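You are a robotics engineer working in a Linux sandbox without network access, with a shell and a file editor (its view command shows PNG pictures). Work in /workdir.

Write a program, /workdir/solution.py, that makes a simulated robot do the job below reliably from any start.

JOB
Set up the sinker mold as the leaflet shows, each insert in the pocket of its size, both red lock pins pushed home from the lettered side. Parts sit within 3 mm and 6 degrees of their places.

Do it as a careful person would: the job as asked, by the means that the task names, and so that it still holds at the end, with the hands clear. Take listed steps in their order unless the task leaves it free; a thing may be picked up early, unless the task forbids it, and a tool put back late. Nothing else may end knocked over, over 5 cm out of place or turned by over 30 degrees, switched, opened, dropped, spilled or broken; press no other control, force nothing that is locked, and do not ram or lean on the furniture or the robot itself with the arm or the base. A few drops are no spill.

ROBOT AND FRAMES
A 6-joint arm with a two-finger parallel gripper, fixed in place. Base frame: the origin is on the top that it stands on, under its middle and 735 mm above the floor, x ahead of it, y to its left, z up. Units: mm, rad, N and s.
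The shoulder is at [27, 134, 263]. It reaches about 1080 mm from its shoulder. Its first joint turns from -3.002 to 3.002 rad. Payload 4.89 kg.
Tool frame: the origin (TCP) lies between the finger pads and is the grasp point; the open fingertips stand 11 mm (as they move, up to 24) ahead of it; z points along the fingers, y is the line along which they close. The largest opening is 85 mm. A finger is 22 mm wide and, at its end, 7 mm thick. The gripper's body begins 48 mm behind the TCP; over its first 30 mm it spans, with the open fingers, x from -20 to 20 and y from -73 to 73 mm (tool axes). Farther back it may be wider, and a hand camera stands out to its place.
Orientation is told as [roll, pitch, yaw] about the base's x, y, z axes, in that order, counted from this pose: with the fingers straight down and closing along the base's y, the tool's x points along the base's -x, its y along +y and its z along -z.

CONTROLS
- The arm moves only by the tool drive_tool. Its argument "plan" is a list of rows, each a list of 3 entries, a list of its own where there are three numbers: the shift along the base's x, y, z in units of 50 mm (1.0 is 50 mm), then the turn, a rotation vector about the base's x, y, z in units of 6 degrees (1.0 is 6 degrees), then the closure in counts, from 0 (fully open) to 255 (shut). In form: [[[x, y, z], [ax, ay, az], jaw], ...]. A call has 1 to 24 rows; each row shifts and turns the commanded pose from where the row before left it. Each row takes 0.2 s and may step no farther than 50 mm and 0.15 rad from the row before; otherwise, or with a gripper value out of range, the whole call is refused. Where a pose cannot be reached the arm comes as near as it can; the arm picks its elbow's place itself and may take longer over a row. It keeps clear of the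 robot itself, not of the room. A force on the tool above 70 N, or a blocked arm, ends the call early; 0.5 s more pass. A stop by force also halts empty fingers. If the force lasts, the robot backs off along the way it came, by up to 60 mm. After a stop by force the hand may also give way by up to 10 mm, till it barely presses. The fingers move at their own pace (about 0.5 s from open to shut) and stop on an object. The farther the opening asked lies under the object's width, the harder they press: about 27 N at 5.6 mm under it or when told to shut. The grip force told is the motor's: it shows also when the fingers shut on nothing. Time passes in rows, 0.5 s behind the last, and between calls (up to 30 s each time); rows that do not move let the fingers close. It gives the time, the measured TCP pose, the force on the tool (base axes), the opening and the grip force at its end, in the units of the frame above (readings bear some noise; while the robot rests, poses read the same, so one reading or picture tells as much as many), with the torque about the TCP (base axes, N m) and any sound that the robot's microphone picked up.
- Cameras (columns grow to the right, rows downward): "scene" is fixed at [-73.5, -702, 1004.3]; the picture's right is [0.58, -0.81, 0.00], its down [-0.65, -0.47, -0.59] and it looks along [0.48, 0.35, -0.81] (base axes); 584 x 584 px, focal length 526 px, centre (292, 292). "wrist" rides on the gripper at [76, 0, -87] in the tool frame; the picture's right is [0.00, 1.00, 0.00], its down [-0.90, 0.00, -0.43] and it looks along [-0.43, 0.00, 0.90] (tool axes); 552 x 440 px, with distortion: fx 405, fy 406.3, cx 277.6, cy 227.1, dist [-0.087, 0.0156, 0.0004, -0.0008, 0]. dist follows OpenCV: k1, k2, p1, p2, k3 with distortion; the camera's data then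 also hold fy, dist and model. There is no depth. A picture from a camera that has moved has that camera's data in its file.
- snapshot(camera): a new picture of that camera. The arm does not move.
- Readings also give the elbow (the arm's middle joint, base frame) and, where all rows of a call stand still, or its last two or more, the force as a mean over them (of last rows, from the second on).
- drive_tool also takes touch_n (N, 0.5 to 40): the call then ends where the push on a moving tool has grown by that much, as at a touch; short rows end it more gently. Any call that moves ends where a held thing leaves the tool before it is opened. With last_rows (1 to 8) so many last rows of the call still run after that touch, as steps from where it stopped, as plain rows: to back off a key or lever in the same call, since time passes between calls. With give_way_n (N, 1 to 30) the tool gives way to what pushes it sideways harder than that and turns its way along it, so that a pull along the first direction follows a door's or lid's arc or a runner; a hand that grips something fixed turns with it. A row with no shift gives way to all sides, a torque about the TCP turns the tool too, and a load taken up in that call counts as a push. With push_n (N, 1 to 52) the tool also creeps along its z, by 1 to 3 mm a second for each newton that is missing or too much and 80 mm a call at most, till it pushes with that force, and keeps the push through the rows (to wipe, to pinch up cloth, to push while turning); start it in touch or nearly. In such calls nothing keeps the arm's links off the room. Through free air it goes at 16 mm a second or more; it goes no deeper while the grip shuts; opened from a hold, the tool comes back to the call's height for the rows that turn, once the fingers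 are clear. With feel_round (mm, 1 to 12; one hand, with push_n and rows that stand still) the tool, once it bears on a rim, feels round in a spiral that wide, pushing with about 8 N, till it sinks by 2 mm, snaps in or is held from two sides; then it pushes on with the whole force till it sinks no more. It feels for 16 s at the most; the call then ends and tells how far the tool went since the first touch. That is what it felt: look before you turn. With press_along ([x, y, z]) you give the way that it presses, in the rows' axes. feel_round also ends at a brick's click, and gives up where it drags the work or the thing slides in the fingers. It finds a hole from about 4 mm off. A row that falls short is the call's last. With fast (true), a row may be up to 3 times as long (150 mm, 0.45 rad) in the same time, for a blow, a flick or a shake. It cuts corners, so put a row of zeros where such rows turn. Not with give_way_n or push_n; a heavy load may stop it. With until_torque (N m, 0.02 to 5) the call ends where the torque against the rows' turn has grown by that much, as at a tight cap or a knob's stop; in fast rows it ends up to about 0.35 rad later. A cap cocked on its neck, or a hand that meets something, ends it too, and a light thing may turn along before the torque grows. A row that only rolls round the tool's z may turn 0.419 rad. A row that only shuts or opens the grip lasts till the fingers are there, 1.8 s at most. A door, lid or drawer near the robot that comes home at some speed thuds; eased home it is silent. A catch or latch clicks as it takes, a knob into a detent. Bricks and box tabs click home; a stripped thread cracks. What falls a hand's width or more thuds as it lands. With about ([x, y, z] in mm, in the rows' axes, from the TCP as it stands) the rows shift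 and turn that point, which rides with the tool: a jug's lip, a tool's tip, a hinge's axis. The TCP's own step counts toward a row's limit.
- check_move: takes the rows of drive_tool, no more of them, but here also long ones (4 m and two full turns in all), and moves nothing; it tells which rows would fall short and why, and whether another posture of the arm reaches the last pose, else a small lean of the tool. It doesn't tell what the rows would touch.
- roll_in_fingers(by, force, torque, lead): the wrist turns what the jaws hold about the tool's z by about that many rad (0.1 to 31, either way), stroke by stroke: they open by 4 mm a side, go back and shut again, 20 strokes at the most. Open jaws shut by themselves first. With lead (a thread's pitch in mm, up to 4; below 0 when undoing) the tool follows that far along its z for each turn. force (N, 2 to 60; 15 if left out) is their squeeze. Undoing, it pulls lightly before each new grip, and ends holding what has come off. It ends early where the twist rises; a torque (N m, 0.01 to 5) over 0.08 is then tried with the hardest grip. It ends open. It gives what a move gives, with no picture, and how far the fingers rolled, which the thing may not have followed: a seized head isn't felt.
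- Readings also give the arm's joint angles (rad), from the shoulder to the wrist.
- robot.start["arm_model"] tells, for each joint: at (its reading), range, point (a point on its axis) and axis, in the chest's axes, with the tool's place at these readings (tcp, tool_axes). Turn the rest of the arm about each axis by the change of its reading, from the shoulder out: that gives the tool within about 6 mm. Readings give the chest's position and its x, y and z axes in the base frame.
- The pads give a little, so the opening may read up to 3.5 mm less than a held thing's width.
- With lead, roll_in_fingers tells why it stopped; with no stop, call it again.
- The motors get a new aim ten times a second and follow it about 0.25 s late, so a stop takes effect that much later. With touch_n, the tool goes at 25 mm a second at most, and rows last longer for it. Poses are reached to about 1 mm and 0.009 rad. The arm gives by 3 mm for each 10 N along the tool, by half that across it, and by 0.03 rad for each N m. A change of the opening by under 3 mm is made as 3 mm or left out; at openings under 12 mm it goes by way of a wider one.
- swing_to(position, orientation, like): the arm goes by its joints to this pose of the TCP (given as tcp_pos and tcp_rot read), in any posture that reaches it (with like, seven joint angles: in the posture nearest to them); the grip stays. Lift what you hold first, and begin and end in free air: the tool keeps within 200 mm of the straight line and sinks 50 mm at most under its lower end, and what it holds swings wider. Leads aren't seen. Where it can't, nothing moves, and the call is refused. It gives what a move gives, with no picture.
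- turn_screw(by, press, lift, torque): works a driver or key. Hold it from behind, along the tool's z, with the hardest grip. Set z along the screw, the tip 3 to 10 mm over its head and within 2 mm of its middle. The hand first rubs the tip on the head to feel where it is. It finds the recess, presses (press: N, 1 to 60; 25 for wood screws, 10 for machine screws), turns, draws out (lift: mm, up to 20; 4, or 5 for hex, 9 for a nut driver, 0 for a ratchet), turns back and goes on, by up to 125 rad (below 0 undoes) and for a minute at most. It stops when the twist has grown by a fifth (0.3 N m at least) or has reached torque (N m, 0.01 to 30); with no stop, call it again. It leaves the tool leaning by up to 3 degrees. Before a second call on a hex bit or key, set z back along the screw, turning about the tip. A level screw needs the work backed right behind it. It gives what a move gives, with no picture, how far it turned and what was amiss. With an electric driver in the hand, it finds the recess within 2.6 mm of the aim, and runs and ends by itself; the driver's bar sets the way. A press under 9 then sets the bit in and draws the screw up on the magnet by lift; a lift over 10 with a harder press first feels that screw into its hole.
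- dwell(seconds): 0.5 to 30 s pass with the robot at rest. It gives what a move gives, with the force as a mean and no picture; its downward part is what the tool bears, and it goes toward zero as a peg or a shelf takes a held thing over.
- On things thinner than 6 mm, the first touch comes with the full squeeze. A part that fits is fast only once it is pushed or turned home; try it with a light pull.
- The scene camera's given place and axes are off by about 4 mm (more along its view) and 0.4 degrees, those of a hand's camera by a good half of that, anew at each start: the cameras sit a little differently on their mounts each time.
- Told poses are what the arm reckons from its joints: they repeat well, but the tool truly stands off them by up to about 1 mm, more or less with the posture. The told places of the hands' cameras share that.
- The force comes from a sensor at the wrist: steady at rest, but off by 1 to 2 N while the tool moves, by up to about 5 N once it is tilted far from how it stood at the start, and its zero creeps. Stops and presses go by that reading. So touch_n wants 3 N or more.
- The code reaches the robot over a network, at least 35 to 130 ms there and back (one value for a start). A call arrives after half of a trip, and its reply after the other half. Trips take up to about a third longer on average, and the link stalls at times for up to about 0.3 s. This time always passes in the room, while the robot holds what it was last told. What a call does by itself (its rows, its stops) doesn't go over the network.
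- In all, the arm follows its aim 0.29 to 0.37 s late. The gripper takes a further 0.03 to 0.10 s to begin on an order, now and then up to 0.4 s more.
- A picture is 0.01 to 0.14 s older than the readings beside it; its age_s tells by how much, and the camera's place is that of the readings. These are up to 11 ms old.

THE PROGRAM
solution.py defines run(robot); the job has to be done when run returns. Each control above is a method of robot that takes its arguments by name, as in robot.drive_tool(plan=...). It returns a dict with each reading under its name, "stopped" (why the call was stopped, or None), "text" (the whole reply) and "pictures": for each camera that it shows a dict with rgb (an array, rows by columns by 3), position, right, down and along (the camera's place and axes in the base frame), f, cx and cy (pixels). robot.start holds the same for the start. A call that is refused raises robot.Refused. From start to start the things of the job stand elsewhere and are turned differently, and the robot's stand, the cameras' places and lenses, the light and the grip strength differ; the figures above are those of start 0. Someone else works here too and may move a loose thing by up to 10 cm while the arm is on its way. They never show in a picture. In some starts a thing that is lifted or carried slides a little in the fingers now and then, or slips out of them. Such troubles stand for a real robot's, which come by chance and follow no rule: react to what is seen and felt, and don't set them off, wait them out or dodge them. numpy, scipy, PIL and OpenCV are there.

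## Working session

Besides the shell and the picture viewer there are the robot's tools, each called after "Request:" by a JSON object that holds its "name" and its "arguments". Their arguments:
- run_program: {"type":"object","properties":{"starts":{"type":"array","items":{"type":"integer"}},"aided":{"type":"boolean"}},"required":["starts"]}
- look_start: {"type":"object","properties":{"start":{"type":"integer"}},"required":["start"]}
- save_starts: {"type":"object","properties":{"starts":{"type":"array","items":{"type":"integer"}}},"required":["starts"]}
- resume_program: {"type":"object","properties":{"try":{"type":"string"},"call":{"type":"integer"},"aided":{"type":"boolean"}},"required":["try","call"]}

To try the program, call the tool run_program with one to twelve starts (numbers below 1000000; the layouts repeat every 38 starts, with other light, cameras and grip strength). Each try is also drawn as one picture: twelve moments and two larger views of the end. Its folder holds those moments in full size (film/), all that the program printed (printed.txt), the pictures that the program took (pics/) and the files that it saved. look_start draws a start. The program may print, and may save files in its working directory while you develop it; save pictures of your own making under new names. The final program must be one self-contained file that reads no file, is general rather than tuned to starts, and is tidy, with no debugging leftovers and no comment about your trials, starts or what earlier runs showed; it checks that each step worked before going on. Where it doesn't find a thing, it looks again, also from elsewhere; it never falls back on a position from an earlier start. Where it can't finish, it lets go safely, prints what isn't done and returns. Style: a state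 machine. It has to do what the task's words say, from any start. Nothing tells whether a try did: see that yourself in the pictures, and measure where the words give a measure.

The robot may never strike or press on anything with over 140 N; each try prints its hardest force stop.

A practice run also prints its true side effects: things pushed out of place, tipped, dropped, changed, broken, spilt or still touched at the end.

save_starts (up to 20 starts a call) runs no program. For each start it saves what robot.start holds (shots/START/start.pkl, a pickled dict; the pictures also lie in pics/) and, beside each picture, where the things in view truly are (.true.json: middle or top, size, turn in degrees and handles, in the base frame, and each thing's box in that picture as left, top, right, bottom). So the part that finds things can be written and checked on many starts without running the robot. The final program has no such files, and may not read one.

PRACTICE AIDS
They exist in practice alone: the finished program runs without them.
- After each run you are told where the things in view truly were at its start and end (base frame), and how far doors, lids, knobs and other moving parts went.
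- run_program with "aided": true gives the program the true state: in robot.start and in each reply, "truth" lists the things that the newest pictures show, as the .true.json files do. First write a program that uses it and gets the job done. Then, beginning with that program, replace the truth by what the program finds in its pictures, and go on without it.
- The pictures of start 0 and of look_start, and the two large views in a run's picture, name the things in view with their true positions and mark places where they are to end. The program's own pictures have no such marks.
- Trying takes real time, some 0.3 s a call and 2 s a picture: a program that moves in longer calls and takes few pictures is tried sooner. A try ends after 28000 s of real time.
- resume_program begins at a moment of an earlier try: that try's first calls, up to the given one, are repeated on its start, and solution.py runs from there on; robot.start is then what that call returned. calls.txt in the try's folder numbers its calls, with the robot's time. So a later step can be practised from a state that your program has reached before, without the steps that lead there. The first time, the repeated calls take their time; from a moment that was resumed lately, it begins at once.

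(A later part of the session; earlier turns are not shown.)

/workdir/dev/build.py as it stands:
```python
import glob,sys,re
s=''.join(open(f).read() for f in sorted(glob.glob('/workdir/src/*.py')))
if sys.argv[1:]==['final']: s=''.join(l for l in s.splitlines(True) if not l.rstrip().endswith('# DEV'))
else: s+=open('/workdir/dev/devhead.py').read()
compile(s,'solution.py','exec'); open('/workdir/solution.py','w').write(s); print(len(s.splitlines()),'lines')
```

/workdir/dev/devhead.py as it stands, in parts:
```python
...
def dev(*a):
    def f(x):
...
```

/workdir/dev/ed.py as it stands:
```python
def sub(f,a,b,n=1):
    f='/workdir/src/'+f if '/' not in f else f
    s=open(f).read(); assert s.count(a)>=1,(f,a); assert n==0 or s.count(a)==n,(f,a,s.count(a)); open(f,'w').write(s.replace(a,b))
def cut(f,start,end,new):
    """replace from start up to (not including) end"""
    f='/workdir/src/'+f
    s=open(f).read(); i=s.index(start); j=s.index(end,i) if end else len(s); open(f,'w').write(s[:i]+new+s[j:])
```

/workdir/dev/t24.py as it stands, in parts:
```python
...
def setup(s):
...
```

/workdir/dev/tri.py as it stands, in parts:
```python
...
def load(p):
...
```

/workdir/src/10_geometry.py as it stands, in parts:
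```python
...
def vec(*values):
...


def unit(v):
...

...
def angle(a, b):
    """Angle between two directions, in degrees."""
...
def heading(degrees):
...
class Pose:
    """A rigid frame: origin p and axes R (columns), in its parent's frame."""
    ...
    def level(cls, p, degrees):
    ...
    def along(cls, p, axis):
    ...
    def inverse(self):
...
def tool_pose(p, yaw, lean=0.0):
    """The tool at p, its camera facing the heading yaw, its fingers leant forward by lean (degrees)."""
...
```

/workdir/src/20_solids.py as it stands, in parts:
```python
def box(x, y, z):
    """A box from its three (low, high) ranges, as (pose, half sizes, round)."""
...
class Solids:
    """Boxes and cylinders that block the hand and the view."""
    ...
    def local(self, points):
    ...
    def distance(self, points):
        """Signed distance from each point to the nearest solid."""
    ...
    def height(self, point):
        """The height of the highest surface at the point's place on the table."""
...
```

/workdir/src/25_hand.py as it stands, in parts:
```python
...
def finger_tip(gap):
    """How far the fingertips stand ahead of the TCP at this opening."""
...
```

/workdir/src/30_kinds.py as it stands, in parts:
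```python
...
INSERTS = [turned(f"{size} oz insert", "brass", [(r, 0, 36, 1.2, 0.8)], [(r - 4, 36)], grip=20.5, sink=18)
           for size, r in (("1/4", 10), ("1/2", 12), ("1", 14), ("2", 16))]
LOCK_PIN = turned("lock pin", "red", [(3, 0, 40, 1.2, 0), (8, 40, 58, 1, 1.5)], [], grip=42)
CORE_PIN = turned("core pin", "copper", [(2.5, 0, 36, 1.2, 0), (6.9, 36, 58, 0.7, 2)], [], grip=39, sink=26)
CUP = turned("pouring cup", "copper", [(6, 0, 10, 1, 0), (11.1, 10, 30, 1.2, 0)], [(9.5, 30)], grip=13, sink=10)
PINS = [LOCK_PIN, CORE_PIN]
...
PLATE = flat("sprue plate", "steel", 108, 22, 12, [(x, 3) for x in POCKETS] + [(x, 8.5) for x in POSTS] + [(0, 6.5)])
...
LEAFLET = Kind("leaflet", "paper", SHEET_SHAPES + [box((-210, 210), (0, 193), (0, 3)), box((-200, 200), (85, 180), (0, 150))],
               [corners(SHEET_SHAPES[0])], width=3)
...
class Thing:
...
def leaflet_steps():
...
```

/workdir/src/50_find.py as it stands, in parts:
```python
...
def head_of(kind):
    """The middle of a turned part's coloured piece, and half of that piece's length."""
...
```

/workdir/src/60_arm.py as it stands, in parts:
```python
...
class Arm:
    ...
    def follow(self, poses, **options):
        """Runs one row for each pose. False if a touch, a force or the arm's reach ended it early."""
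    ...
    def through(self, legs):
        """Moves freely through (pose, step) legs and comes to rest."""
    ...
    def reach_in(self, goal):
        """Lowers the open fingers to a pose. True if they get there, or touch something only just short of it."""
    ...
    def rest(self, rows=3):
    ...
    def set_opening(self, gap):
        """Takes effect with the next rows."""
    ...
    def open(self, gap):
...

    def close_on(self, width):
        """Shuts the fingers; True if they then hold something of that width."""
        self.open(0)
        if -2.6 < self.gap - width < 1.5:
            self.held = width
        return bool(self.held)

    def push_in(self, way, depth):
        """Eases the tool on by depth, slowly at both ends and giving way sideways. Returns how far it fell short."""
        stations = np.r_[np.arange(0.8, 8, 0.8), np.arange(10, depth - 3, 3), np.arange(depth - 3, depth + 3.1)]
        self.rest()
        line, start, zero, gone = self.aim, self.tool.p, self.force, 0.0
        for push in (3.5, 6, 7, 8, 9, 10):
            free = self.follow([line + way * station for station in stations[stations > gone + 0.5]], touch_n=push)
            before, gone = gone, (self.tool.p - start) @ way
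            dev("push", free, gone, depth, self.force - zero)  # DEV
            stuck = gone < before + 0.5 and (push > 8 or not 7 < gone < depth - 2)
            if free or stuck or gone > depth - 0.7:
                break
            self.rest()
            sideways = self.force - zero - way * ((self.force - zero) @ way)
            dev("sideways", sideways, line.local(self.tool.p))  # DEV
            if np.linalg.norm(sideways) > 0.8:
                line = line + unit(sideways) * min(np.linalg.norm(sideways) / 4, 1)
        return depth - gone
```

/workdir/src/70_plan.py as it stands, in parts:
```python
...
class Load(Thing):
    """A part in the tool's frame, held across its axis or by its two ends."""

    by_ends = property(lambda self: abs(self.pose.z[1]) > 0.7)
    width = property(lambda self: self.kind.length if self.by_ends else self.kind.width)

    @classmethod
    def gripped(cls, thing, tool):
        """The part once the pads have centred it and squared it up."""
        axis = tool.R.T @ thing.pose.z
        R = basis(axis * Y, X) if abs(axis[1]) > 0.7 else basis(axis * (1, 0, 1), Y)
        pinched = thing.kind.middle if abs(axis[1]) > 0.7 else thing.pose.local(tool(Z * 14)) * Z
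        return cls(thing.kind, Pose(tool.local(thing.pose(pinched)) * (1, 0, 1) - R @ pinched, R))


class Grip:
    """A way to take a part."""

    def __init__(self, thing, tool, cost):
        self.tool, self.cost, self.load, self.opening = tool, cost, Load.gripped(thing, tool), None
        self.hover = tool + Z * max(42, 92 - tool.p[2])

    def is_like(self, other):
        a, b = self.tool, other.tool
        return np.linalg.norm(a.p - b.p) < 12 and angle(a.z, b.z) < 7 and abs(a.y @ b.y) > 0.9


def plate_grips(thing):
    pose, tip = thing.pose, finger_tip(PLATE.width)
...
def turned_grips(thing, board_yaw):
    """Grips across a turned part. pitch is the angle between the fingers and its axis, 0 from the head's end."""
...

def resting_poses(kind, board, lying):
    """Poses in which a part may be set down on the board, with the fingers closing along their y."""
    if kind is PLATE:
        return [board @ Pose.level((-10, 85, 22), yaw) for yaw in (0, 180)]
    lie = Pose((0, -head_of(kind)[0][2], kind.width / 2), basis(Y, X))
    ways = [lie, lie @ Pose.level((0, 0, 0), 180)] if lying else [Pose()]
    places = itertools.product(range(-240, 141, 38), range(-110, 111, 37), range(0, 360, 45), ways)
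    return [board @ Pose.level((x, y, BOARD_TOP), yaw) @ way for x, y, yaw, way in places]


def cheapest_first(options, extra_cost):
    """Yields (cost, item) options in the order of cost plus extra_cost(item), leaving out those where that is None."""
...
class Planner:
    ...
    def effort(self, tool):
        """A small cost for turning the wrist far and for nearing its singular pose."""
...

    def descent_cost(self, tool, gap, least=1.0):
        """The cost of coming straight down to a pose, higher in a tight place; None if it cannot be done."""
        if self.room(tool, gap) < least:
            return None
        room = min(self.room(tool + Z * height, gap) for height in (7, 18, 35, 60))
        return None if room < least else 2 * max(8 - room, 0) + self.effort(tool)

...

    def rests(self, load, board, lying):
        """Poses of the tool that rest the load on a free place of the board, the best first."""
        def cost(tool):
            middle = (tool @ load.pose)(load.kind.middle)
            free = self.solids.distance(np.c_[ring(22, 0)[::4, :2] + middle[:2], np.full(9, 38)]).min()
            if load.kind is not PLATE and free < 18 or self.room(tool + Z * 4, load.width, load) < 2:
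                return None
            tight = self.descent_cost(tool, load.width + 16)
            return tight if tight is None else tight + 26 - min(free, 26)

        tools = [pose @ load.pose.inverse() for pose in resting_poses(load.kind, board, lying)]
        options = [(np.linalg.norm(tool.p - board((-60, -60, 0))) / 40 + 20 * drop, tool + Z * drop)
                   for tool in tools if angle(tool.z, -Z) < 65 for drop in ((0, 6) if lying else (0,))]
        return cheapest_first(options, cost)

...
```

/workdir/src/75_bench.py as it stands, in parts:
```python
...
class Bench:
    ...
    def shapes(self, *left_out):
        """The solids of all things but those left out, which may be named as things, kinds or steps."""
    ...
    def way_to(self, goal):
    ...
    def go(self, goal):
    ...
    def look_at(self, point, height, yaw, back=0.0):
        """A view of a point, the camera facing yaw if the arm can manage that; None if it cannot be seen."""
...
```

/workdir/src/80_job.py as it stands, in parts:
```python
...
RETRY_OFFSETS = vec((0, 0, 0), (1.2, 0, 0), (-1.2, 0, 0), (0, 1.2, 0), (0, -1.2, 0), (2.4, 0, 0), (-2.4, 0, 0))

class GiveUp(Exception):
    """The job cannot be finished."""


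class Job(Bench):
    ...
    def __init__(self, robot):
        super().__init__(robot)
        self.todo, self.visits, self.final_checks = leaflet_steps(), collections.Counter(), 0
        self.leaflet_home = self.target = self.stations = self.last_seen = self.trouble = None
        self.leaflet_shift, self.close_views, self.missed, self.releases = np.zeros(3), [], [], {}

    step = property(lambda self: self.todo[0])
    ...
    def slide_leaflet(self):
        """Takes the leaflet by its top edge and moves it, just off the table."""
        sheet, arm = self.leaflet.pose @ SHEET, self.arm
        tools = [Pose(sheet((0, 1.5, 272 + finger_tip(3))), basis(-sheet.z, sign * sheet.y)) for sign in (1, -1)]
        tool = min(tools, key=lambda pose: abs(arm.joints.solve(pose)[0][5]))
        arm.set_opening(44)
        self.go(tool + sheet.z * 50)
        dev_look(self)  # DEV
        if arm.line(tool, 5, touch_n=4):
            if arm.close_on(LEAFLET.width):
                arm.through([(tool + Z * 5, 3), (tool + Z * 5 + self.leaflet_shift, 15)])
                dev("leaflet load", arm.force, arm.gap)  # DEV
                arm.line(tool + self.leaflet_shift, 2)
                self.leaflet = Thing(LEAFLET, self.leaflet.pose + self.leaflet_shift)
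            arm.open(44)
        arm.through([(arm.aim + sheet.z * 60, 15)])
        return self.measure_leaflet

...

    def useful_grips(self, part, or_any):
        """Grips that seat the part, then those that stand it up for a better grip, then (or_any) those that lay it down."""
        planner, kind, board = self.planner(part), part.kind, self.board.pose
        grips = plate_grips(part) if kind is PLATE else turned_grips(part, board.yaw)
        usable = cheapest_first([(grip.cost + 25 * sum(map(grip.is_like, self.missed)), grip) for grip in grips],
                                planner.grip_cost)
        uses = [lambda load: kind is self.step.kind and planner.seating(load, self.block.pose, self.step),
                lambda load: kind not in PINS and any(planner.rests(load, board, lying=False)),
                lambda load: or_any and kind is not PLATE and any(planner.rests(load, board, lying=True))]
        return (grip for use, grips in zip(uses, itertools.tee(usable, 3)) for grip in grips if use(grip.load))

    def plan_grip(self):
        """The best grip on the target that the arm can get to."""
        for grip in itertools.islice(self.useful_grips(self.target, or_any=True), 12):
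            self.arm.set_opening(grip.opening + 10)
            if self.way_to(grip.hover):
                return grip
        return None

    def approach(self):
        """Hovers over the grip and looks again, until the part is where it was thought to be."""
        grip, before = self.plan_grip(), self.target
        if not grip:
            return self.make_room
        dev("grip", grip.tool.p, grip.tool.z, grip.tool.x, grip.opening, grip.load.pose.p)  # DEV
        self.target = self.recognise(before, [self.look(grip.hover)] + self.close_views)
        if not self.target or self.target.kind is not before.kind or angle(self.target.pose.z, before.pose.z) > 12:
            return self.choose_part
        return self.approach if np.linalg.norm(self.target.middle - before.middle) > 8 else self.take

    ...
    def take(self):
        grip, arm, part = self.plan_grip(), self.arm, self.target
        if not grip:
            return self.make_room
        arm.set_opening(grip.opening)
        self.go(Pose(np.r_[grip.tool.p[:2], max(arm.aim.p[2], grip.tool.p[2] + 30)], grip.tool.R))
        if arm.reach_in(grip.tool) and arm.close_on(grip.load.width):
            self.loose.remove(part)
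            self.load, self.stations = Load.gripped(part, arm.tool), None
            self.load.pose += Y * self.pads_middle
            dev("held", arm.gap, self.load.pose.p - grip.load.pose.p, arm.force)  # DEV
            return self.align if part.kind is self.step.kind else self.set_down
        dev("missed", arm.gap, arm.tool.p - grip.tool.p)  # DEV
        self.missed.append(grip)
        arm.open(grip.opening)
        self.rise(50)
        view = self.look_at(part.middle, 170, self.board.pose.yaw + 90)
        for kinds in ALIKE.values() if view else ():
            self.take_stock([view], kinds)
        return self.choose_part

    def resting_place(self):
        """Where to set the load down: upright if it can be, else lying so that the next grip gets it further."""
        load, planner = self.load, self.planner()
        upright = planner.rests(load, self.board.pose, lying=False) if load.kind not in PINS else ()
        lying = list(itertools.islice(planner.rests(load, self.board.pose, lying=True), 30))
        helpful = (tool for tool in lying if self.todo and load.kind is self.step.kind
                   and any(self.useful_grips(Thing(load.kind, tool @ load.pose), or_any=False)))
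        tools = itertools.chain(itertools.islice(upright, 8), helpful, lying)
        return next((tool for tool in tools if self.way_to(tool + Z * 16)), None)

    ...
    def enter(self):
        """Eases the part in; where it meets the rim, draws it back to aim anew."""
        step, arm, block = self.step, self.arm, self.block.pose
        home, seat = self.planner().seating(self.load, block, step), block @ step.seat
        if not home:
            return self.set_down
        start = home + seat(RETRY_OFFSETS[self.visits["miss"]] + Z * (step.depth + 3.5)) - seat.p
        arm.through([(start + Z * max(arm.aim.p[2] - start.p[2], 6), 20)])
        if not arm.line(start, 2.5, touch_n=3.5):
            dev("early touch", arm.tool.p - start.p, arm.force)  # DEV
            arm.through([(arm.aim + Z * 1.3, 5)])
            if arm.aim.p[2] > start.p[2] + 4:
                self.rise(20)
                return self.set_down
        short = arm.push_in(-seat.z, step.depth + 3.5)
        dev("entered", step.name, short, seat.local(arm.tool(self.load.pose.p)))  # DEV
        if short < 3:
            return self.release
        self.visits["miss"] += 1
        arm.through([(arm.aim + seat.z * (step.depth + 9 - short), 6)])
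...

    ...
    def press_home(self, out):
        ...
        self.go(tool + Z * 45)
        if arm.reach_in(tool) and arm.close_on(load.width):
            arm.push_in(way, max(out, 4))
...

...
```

```bash
cd /workdir && cp -r src dev/old/src019 && python - <<'E'
import sys; sys.path.insert(0,'dev')
from ed import *
sub('70_plan.py','''    """A part in the tool's frame, held across its axis or by its two ends."""

''','''    """A part in the tool's frame, held across its axis, by its two ends, or jammed askew."""

    askew = False
''')
cut('70_plan.py','class Grip:','    def is_like','''class Grip:
    """A way to take a part, which measures span between the open fingers. The hand comes in against way."""

    def __init__(self, thing, tool, cost, span=None):
        self.tool, self.cost, self.load = tool, cost, Load.gripped(thing, tool)
        self.span, self.opening, self.way = span or self.load.width, None, Z

    hover = property(lambda self: self.above(max(42, 92 - self.tool.p[2])))

    def above(self, height):
        return self.tool + self.way * height / self.way[2]

''')
sub('70_plan.py','''def resting_poses(''','''def skew_grips(thing):
    """Grips from any side, to fetch a turned part out of a tight corner."""
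    kind, tip = thing.kind, finger_tip(thing.kind.width)
    points = thing.pose(np.vstack([kind.points, np.outer(np.linspace(0, kind.length, 15), Z)]))
    for yaw, lean in itertools.product(range(0, 360, 15), (0, 25, -25, 45, -45, 60, -60)):
        tool = tool_pose(thing.pose(head_of(kind)[0]), yaw, lean)
        if kind in PINS and abs(tool.y @ thing.pose.z) > 0.65:
            continue
        x, y, _ = tool.local(points).T
        across = y[np.abs(x) < 25]
        tool += tool.y * (across.max() + across.min()) / 2 + tool.z * (8 - tip)
        lowest = tool(vec((-11, 0, tip), (11, 0, tip)))[:, 2].min()
        yield Grip(thing, tool + Z * max(points[:, 2].min() + 2 - lowest, 0), np.ptp(across) - kind.width, np.ptp(across))


def resting_poses(''')
cut('70_plan.py','    def descent_cost','    def rests','''    def descent_cost(self, tool, gap, least=1.0, way=Z):
        """The cost of coming down to a pose, higher in a tight place; None if it cannot be done."""
        if self.room(tool, gap) < least:
            return None
        room = min(self.room(tool + way * distance, gap) for distance in (7, 18, 35, 60))
        return None if room < least else 2 * max(8 - room, 0) + self.effort(tool)

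    def grip_cost(self, grip):
        """Also picks the grip's opening and way: a narrow one, or along the fingers, where the usual has no room."""
        free = self.room(grip.tool, grip.load.width)
        for (extra, least, cost), slant in itertools.product(((16, 1, 0), (8, 1, 6), (6, -1.5, 50)), (False, True)):
            grip.opening, grip.way = grip.span + extra, -grip.tool.z if slant else Z
            tight = self.descent_cost(grip.tool, grip.opening, least, grip.way) if free > least else None
            if tight is not None:
                return cost + 5 * slant + tight
        return None

    def seating(self, load, block, step):
        """The tool's pose that has the load home, its tip in the camera's view; None if this hold allows none."""
        def cost(tool):
            tight = self.descent_cost(tool, load.width + 8, least=0)
            return tight if tight is None else tight + 5 * (block.local(tool.p)[0] * (tool.x @ block.x) < -30)

        if load.by_ends or load.askew or load.kind is not PLATE and load.pose.p[0] < -12:
            return None
        spins = range(0, 360, 180 if load.kind in (PLATE, LOCK_PIN) else 30)
        options = [(min(spin % 180, -spin % 180), block @ step.seat @ Pose.level((0, 0, 0), spin) @ load.pose.inverse())
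                   for spin in spins]
        return next(cheapest_first([option for option in options if angle(option[1].z, -Z) < 56], cost), None)

''')
sub('60_arm.py','''    def close_on(self, width):
        """Shuts the fingers; True if they then hold something of that width."""
        self.open(0)
        if -2.6 < self.gap - width < 1.5:
            self.held = width
''','''    def close_on(self, least, most):
        """Shuts the fingers; True if they then hold something of a width between least and most."""
        self.open(0)
        if least - 2.6 < self.gap < most + 1.5:
            self.held = least
''')
sub('80_job.py','arm.close_on(LEAFLET.width)','arm.close_on(LEAFLET.width, LEAFLET.width)')
sub('80_job.py','arm.close_on(load.width)','arm.close_on(load.width, load.width)')
cut('80_job.py','    def useful_grips','    def approach','''    def useful_grips(self, part, or_any):
        """Grips that seat the part, then those that stand it up for a better grip, then (or_any) all that can move it."""
        planner, kind, board = self.planner(part), part.kind, self.board.pose

        def usable(grips):
            return cheapest_first([(grip.cost + 25 * sum(map(grip.is_like, self.missed)), grip) for grip in grips],
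                                  planner.grip_cost)

        seat, stand, move = itertools.tee(usable(plate_grips(part) if kind is PLATE else turned_grips(part, board.yaw)), 3)
        if kind is self.step.kind:
            yield from (grip for grip in seat if planner.seating(grip.load, self.block.pose, self.step))
        if kind not in PINS:
            yield from (grip for grip in stand if any(planner.rests(grip.load, board, lying=False)))
        if kind is not PLATE and or_any:
            grips = itertools.chain(move, usable(skew_grips(part)))
            yield from (grip for grip in grips if any(planner.rests(grip.load, board, lying=True)))

    def plan_grip(self):
        """The best grip on the target that the arm can get to."""
        for grip in itertools.islice(self.useful_grips(self.target, or_any=True), 24):
            self.arm.set_opening(grip.opening + 10)
            if self.way_to(grip.hover):
                return grip
        return None

''')
cut('80_job.py','        self.go(Pose(np.r_[grip.tool.p[:2]','        view = self.look_at(part.middle, 170','''        self.go(grip.above(max(arm.aim.p[2] - grip.tool.p[2], 30)))
        if arm.reach_in(grip.tool) and arm.close_on(part.kind.width, grip.span):
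            self.loose.remove(part)
            self.load, self.stations = Load.gripped(part, arm.tool), None
            self.load.pose += Y * self.pads_middle
            self.load.askew = not -2.6 < arm.gap - self.load.width < 1.5
            dev("held", arm.gap, self.load.pose.p - grip.load.pose.p, arm.force, grip.way)  # DEV
            if grip.way is not Z:
                arm.through([(grip.hover, 15)])
            return self.align if part.kind is self.step.kind else self.set_down
        dev("missed", arm.gap, arm.tool.p - grip.tool.p)  # DEV
        self.missed.append(grip)
        arm.open(grip.opening)
        arm.through([(grip.hover, 15)])
''')
sub('80_job.py','''if load.kind not in PINS else ()''','''if load.kind not in PINS and not load.askew else ()''')
E
cat > dev/t26.py <<'E'
"""coverage map: t26.py layout kindindex mode x0 x1 y0 y1 step"""
import sys; sys.path.insert(0,'dev')
from t24 import *
import lib; lib.dev=lambda *a:None
s,kn,mode=int(sys.argv[1]),sys.argv[2],sys.argv[3]; x0,x1,y0,y1,st=map(int,sys.argv[4:9])
k=dict(q=INSERTS[0],t=INSERTS[3],cup=CUP,core=CORE_PIN,lock=LOCK_PIN)[kn]
j=setup(s); steps=leaflet_steps(); i=[a.kind for a in steps].index(k)+(k in PINS); j.done,j.todo=steps[:i],steps[i:]
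j.loose=[t for t in j.loose if t.kind is PLATE and i<5]; base=list(j.loose); rng=np.random.default_rng(0)
S=Solids(j.shapes()[1:]+[box((-105,151),(-206,126),(0,100))]); slab=Solids(j.board.shapes[:1]); tot=collections.Counter()
for y in range(y1,y0-1,-st):
    row=''
    for x in range(x0,x1+1,st):
        c=vec(x,y,0); z=slab.height(c); ax=Z if mode=='up' else heading(rng.uniform(0,360))
        pose=Pose(c+Z*z) if mode=='up' else Pose.along(c+Z*(z+k.width/2)-ax*head_of(k)[0][2],ax); P=pose(k.points)
        if S.distance(P).min()<0 or slab.distance(P).min()<-.5: row+=' '; continue
        p=Thing(k,pose); j.loose=base+[p]; j.target=p; g=j.plan_grip()
        ch='#' if not g else 'k' if abs(g.span-g.load.width)>1 else 't' if g.opening-g.span<7 else 's' if g.way is not Z else '.'
        row+=ch; tot[ch]+=1
    print(f'{y:5d} {row}',flush=True)
print(kn,mode,dict(tot))
E
export OMP_NUM_THREADS=1; (python dev/t26.py 25 cup up 40 260 -330 -130 20 > dev/a.txt; python dev/t26.py 25 t lie 40 260 -330 -130 20 > dev/c.txt) & time python dev/t26.py 25 cup lie 40 260 -330 -130 20 > dev/b.txt; wait; paste dev/a.txt dev/b.txt dev/c.txt
```

```text
 -130        .....	 -130        . ...	 -130        . ...
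 -150        s....	 -150        s#.kt	 -150        s .  
 -170        s.   	 -170        kt   	 -170        s    
 -190        ..   	 -190        k    	 -190        t    
 -210        .....	 -210        . t..	 -210        .   .
 -230 ssssss......	 -230 kksssss. ...	 -230 kksssss. ...
 -250 ............	 -250 kk.k.s......	 -250 kk.k.ss. ...
 -270 ............	 -270 .kk.........	 -270 .kk..... ...
 -290 ............	 -290 ............	 -290 ........ ...
 -310 ............	 -310 ........t...	 -310 ........ ...
 -330 ............	 -330 ........t.tt	 -330 ........ ...
cup up {'.': 83, 's': 8}	cup lie {'.': 62, 's': 7, '#': 1, 'k': 10, 't': 7}	t lie {'.': 59, 's': 9, 't': 1, 'k': 7}
real	0m51.164s
user	0m50.339s
sys	0m0.078s
```

```bash
cd /workdir && export OMP_NUM_THREADS=1; (python dev/t26.py 1 core lie 340 780 -430 -90 14 > dev/a.txt) & timeout 550 python dev/t26.py 1 cup lie 340 780 -430 -90 14 > dev/b.txt; wait; paste dev/a.txt dev/b.txt
```

```text
  -90                             ..t.	  -90                             ....
 -104                             t...	 -104                             t...
 -118                              ...	 -118                              .t.
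 -132  t  .  k  .k.  . . .k. . . .  . 	 -132                            ...t.
 -146    ... .... . .   ..... .. .. ..	 -146 ...............................t
 -160   ..t  ##. .  #  .ttk   k  #tt .	 -160   ..t    . .       .    t       
 -174 ................................	 -174 .t............t..........t......
 -188 ..... .......t...........t......	 -188 ...... .t...................t..t
 -202 .....   ...t.    ........ ......	 -202 ......   ....   t....t..  .t....
 -216 ......   .... ......... .  .....	 -216 .....    ....   ......tt    ..tt
 -230 ......  .. ..   ........   .. ..	 -230 ......   ..t.   ..t....t   ttt..
 -244 ......   ....   ........   .....	 -244 .tt...   tt..   ...tt...   ..t..
 -258 ..... . .....   . .......  .....	 -258 .....t. ...t.   tt..t.t..  tt.tt
 -272 ..... .k................   .....	 -272 t....t....... .......ttt.  ttt..
 -286 ..... ...  ..t ...  .t... ......	 -286 tt...t...t....t.......t...tt..tt
 -300 ... tt. tt  .tt ..t. t....t.#...	 -300 ... tk.kt.  .tt ....t.. .. .t..t
 -314 ...                 ..t        .	 -314 ...                 ...        t
 -328 ...                            .	 -328 ...                  .         .
 -342 .                   . t       #.	 -342 .tk                 .t.       ..
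 -356 ..                   ..t. ......	 -356 ..                   . ..   ....
 -370 ...                  t        ..	 -370 .s.                  k         .
 -384 ...                  k         .	 -384 ...                 .t         .
 -398 ..t..  . .t  k .......t        .	 -398 .....tt.....t..tst..s..        t
 -412 ...... ... . ..   ......kk. k.. 	 -412 .t...s................    . k ..
 -426 .........................  .....	 -426 .........t...t..................
core lie {'.': 388, 't': 29, 'k': 11, '#': 6}	cup lie {'.': 355, 't': 80, 'k': 5, 's': 4}
```

```bash
cd /workdir && python - <<'E'
import sys; sys.path.insert(0,'dev')
from ed import *
cut('70_plan.py','    def grip_cost','    def seating','''    def grip_cost(self, grip, least):
        """Also picks the grip's opening and way: a narrow one, or along the fingers, where the usual has no room."""
        if self.room(grip.tool, grip.load.width) < least:
            return None
        for (extra, cost), slant in itertools.product(((16, 0), (8, 6)), (False, True)):
            grip.opening, grip.way = grip.span + extra, -grip.tool.z if slant else Z
            tight = self.descent_cost(grip.tool, grip.opening, least, grip.way)
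            if tight is not None:
                return cost + 5 * slant + tight
        return None

''')
cut('80_job.py','    def useful_grips','    def plan_grip','''    def useful_grips(self, part, or_any):
        """Grips that seat the part, then those that stand it up for a better grip, then (or_any) all that can move it."""
        planner, kind, board = self.planner(part), part.kind, self.board.pose

        def usable(grips, least=1.0):
            options = [(grip.cost + 25 * sum(map(grip.is_like, self.missed)), grip) for grip in grips]
            yield from cheapest_first(options, lambda grip: planner.grip_cost(grip, least))

        seat, stand, move = itertools.tee(usable(plate_grips(part) if kind is PLATE else turned_grips(part, board.yaw)), 3)
        if kind is self.step.kind:
            yield from (grip for grip in seat if planner.seating(grip.load, self.block.pose, self.step))
        if kind not in PINS:
            yield from (grip for grip in stand if any(planner.rests(grip.load, board, lying=False)))
        if kind is not PLATE and or_any:
            brushing = usable(itertools.chain(turned_grips(part, board.yaw), skew_grips(part)), least=-2.0)
            grips = itertools.chain(move, usable(skew_grips(part)), brushing)
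            yield from (grip for grip in grips if any(planner.rests(grip.load, board, lying=True)))

''')
sub('/workdir/dev/t26.py',"'t' if g.opening-g.span<7","'t' if j.planner(p).grip_cost(copy.copy(g),1) is None")
# retry order by the felt direction
sub('60_arm.py','''"""Eases the tool on by depth, slowly at both ends and giving way sideways. Returns how far it fell short."""''','''"""Eases the tool on by depth, slowly at both ends and giving way sideways.

        Returns how far it fell short, and the sum of the sideways forces at its stops.
        """''')
cut('60_arm.py','        line, start, zero, gone =',None,'''        line, start, zero, gone, felt = self.aim, self.tool.p, self.force, 0.0, np.zeros(3)
        for push in (3.5, 6, 7, 8, 9, 10):
            free = self.follow([line + way * station for station in stations[stations > gone + 0.5]], touch_n=push)
            before, gone = gone, (self.tool.p - start) @ way
            dev("push", free, gone, depth, self.force - zero)  # DEV
            if free or gone > depth - 0.7:
                break
            self.rest()
            sideways = self.force - zero - way * ((self.force - zero) @ way)
            felt += sideways
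            dev("sideways", sideways, line.local(self.tool.p))  # DEV
            if gone < before + 0.5 and (push > 8 or not 7 < gone < depth - 2):
                break
            if np.linalg.norm(sideways) > 0.8:
                line = line + unit(sideways) * min(np.linalg.norm(sideways) / 4, 1)
        return depth - gone, felt
''')
E
grep -n "miss\b\|\"miss\"\|RETRY" src/*.py; grep -h -A12 "load " runs/019_*/log.txt | grep -E "sideways|entered" | awk '/entered/{m=0; for(i=1;i<=NF;i++) if ($i ~ /^\[/) {m=($(i-1)+0>=3); break}; if (m||p) print buf $0; p=m; buf=""; next} {sub(/.*sideways /,""); sub(/\] .*/,"]"); buf=buf $0 " "}' | sed 's/  */ /g' | cut -c1-140
```

```text
src/80_job.py:9:# Where the part is aimed after each miss, in its seat's axes.
src/80_job.py:10:RETRY_OFFSETS = vec((0, 0, 0), (1.2, 0, 0), (-1.2, 0, 0), (0, 1.2, 0), (0, -1.2, 0), (2.4, 0, 0), (-2.4, 0, 0))
src/80_job.py:277:        if not home or self.visits["miss"] >= len(RETRY_OFFSETS):
src/80_job.py:278:            self.visits["miss"] = 0
src/80_job.py:303:        start = home + seat(RETRY_OFFSETS[self.visits["miss"]] + Z * (step.depth + 3.5)) - seat.p
src/80_job.py:315:        self.visits["miss"] += 1
[ 0.35 0.49 -0. ] 117#61 entered 1/2 oz insert 15.70 [ 0.49 -0.19 15.81]
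129#68 entered 1/2 oz insert -1.10 [ 0.74 -0.32 -0.55]
[0.29 0.4 0. ] 430#245 entered core pin 4 33.49 [-0.04 1.41 33.89]
444#253 entered core pin 4 -0.90 [ 1.11 1.32 -0.87]
[-0.23 0.37 0. ] 490#252 entered pouring cup 8.50 [-0.36 -0.08 8.88]
[-0.25 0.18 -0. ] 504#261 entered pouring cup 9.90 [ 1.68 -0.45 9.58]
517#268 entered pouring cup -0.50 [-1.36 0.45 -0.57]
[-0.23 0.1 -0. ] 125#64 entered 1/2 oz insert 17.10 [-0.12 -0.21 17.23]
[-0.78 0.08 -0. ] 138#73 entered 1/2 oz insert 18.10 [ 1.31 -0.34 18.37]
[-0.4 2.22 0. ] 153#82 entered 1/2 oz insert 0.30 [-1.56 0.53 0.43]
[-0.4 -0.06 -0. ] 205#114 entered 2 oz insert 16.90 [ 0.11 0.31 16.81]
[-0.36 0.22 -0. ] [-1.34 0.04 -0. ] 222#125 entered 2 oz insert 17.10 [ 0.3 -0.13 16.83]
[-0.21 0.47 -0. ] 238#134 entered 2 oz insert 0.00 [-1.22 0.16 0.19]
[-0.94 0.48 0. ] 420#238 entered core pin 4 33.80 [ 0.18 -0.14 34.16]
[-0.06 -0.12 -0. ] 433#247 entered core pin 4 35.90 [ 2.17 -0.53 35.88]
[-0.3 -0.49 -0. ] 449#256 entered core pin 4 0.60 [-1. 0.28 0.16]
[-0.2 0.2 0. ] 283#150 entered 2 oz insert 17.00 [-0.25 0.09 16.82]
[0.12 0.07 0. ] 297#159 entered 2 oz insert 18.10 [ 0.94 0.02 17.9 ]
[-0.12 0.72 -0. ] 312#168 entered 2 oz insert -0.10 [-1.02 0.36 -0.1 ]
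[-0.06 -0.35 -0. ] 335#184 entered sprue plate 26.20 [ 0.35 0.15 26.48]
[-0.2 -0.16 -0. ] 348#193 entered sprue plate 26.80 [ 0.64 -0.09 27.03]
[0.34 0.33 0. ] 361#202 entered sprue plate 25.90 [-0.44 0.42 26.15]
[-0.14 0.05 -0. ] 376#211 entered sprue plate 0.40 [-0.2 0.9 0.34]
[-0.2 -0.16 -0. ] 567#319 entered core pin 4 35.00 [ 0.43 -0.17 34.41]
[0.21 0.17 0. ] 580#328 entered core pin 4 34.80 [ 1.1 -0.84 35.3 ]
[0.32 0.87 0. ] [-0.02 0.31 0. ] 598#339 entered core pin 4 -0.90 [-0.78 -0.36 -0.86]
[-0.21 0.32 0. ] 623#355 entered pouring cup 9.50 [-0.51 0.16 9.65]
[0.07 0.37 0. ] 636#364 entered pouring cup 10.40 [ 1.35 -0.63 10.21]
[ 0.1 -0.02 0. ] [0.05 0.39 0. ] 654#375 entered pouring cup 0.90 [-1.39 -0.08 1. ]
[ 0.04 -0.14 -0. ] [0.79 0.91 0. ] 339#190 entered core pin 4 33.50 [ 0.21 -0.04 33.52]
[-0.12 0.53 0. ] 352#199 entered core pin 4 33.50 [ 1.47 0.14 33.83]
[-0.35 0.57 0. ] 365#208 entered core pin 4 34.20 [-0.92 -0.32 34.34]
379#215 entered core pin 4 -0.60 [ 0.19 0.89 -0.49]
[ 0.03 0.58 -0. ] 164#83 entered 2 oz insert 16.30 [-0.6 0.44 16.54]
[ 0.29 -0.41 0. ] 179#92 entered 2 oz insert 17.80 [ 1.27 -0.38 17.62]
192#99 entered 2 oz insert -0.10 [-1.09 0.34 -0.13]
[-0.61 -0. 0.49] 274#142 entered lock pin 2 25.80 [-0.24 0.08 25.61]
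[-0.11 0. -0.94] [-0.23 0. -0.5 ] 292#153 entered lock pin 2 -1.60 [ 1.25 0.27 -1.43]
[-0.84 -0. 0.22] 277#144 entered lock pin 2 23.50 [-0.02 0.12 23.66]
289#151 entered lock pin 2 -1.00 [ 1.53 0.43 -0.55]
```

```bash
cd /workdir && python - <<'E'
import sys; sys.path.insert(0,'dev')
from ed import *
cut('80_job.py','# Where the part is aimed','\n\nclass GiveUp','''# Where the part may be aimed, in its seat's axes: first at the middle, and after a miss round about it.
AIM_OFFSETS = vec((0, 0, 0), (1.2, 0, 0), (-1.2, 0, 0), (0, 1.2, 0), (0, -1.2, 0), (2.4, 0, 0), (-2.4, 0, 0))
''')
sub('80_job.py','''        if not home or self.visits["miss"] >= len(RETRY_OFFSETS):
            self.visits["miss"] = 0
            return self.set_down''','''        if not home or not self.offsets:
            return self.set_down''')
sub('80_job.py','''RETRY_OFFSETS[self.visits["miss"]]''','''self.offsets[0]''')
sub('80_job.py','''        short = arm.push_in(-seat.z, step.depth + 3.5)''','''        short, felt = arm.push_in(-seat.z, step.depth + 3.5)''')
sub('80_job.py','''        self.visits["miss"] += 1
''','''        hint = self.offsets.pop(0) + seat.R.T @ unit(felt) * min(2 * np.linalg.norm(felt), 1.5)
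        self.offsets.sort(key=lambda offset: np.linalg.norm(offset) + 0.5 * np.linalg.norm(offset - hint))
''')
sub('80_job.py','''            self.load, self.stations = Load.gripped(part, arm.tool), None
''','''            self.load, self.stations, self.offsets = Load.gripped(part, arm.tool), None, list(AIM_OFFSETS)
''')
sub('80_job.py','''        self.leaflet_shift, self.close_views, self.missed, self.releases = np.zeros(3), [], [], {}
''','''        self.leaflet_shift, self.close_views, self.missed, self.offsets, self.releases = np.zeros(3), [], [], [], {}
''')
E
export OMP_NUM_THREADS=1; (RANDOM_HEAD=1 python dev/mock.py 2 0.008 3 21 35 22 18 > dev/a.txt 2>&1 &); timeout 400 python dev/mock.py 0 0 25 29 30 18 0 28 12 19 2>&1 | grep -v "^The mold is set up.$"| cut -c1-150; grep -v "^The mold is set up.$" dev/a.txt | cut -c1-150
```

```text
  layout 25: clock 356 cpu 25 set_down 2 make_room 0 back_off 0 slide 0 drops 0 leeway -6
  layout 29: clock 418 cpu 11 set_down 3 make_room 0 back_off 0 slide 2 drops 0 leeway 10
  layout 30: clock 338 cpu 5 set_down 0 make_room 0 back_off 0 slide 2 drops 0 leeway 17
  layout 18: clock 421 cpu 12 set_down 3 make_room 0 back_off 0 slide 2 drops 0 leeway 3
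  layout 0: clock 340 cpu 5 set_down 0 make_room 0 back_off 0 slide 2 drops 0 leeway 25
  layout 28: clock 399 cpu 20 set_down 2 make_room 0 back_off 0 slide 2 drops 0 leeway 3
  layout 12: clock 402 cpu 61 set_down 3 make_room 0 back_off 0 slide 2 drops 0 leeway 1
  layout 19: clock 322 cpu 6 set_down 1 make_room 0 back_off 0 slide 0 drops 0 leeway 1
  layout 3: clock 504 cpu 13 set_down 3 make_room 0 back_off 0 slide 0 drops 3 leeway 8
  layout 21: clock 469 cpu 12 set_down 3 make_room 0 back_off 0 slide 0 drops 3 leeway 13
Not done (no headway in make_room): core pin 4, pouring cup.
   stuck on core pin board [ 495. -312.    0.] 0.0 local [-23.04   4.65  18.9 ] [ 0.97  0.22 -0.  ]
  layout 35: clock 551 cpu 11 set_down 2 make_room 9 back_off 0 slide 2 drops 2 leeway 53
  layout 22: clock 621 cpu 41 set_down 5 make_room 0 back_off 0 slide 0 drops 5 leeway 4
```

```bash
cd /workdir && python dev/build.py && grep -v "^The mold is set up.$" dev/a.txt | tail -1 | cut -c1-150
```

```text
1699 lines
  layout 22: clock 621 cpu 41 set_down 5 make_room 0 back_off 0 slide 0 drops 5 leeway 4
```

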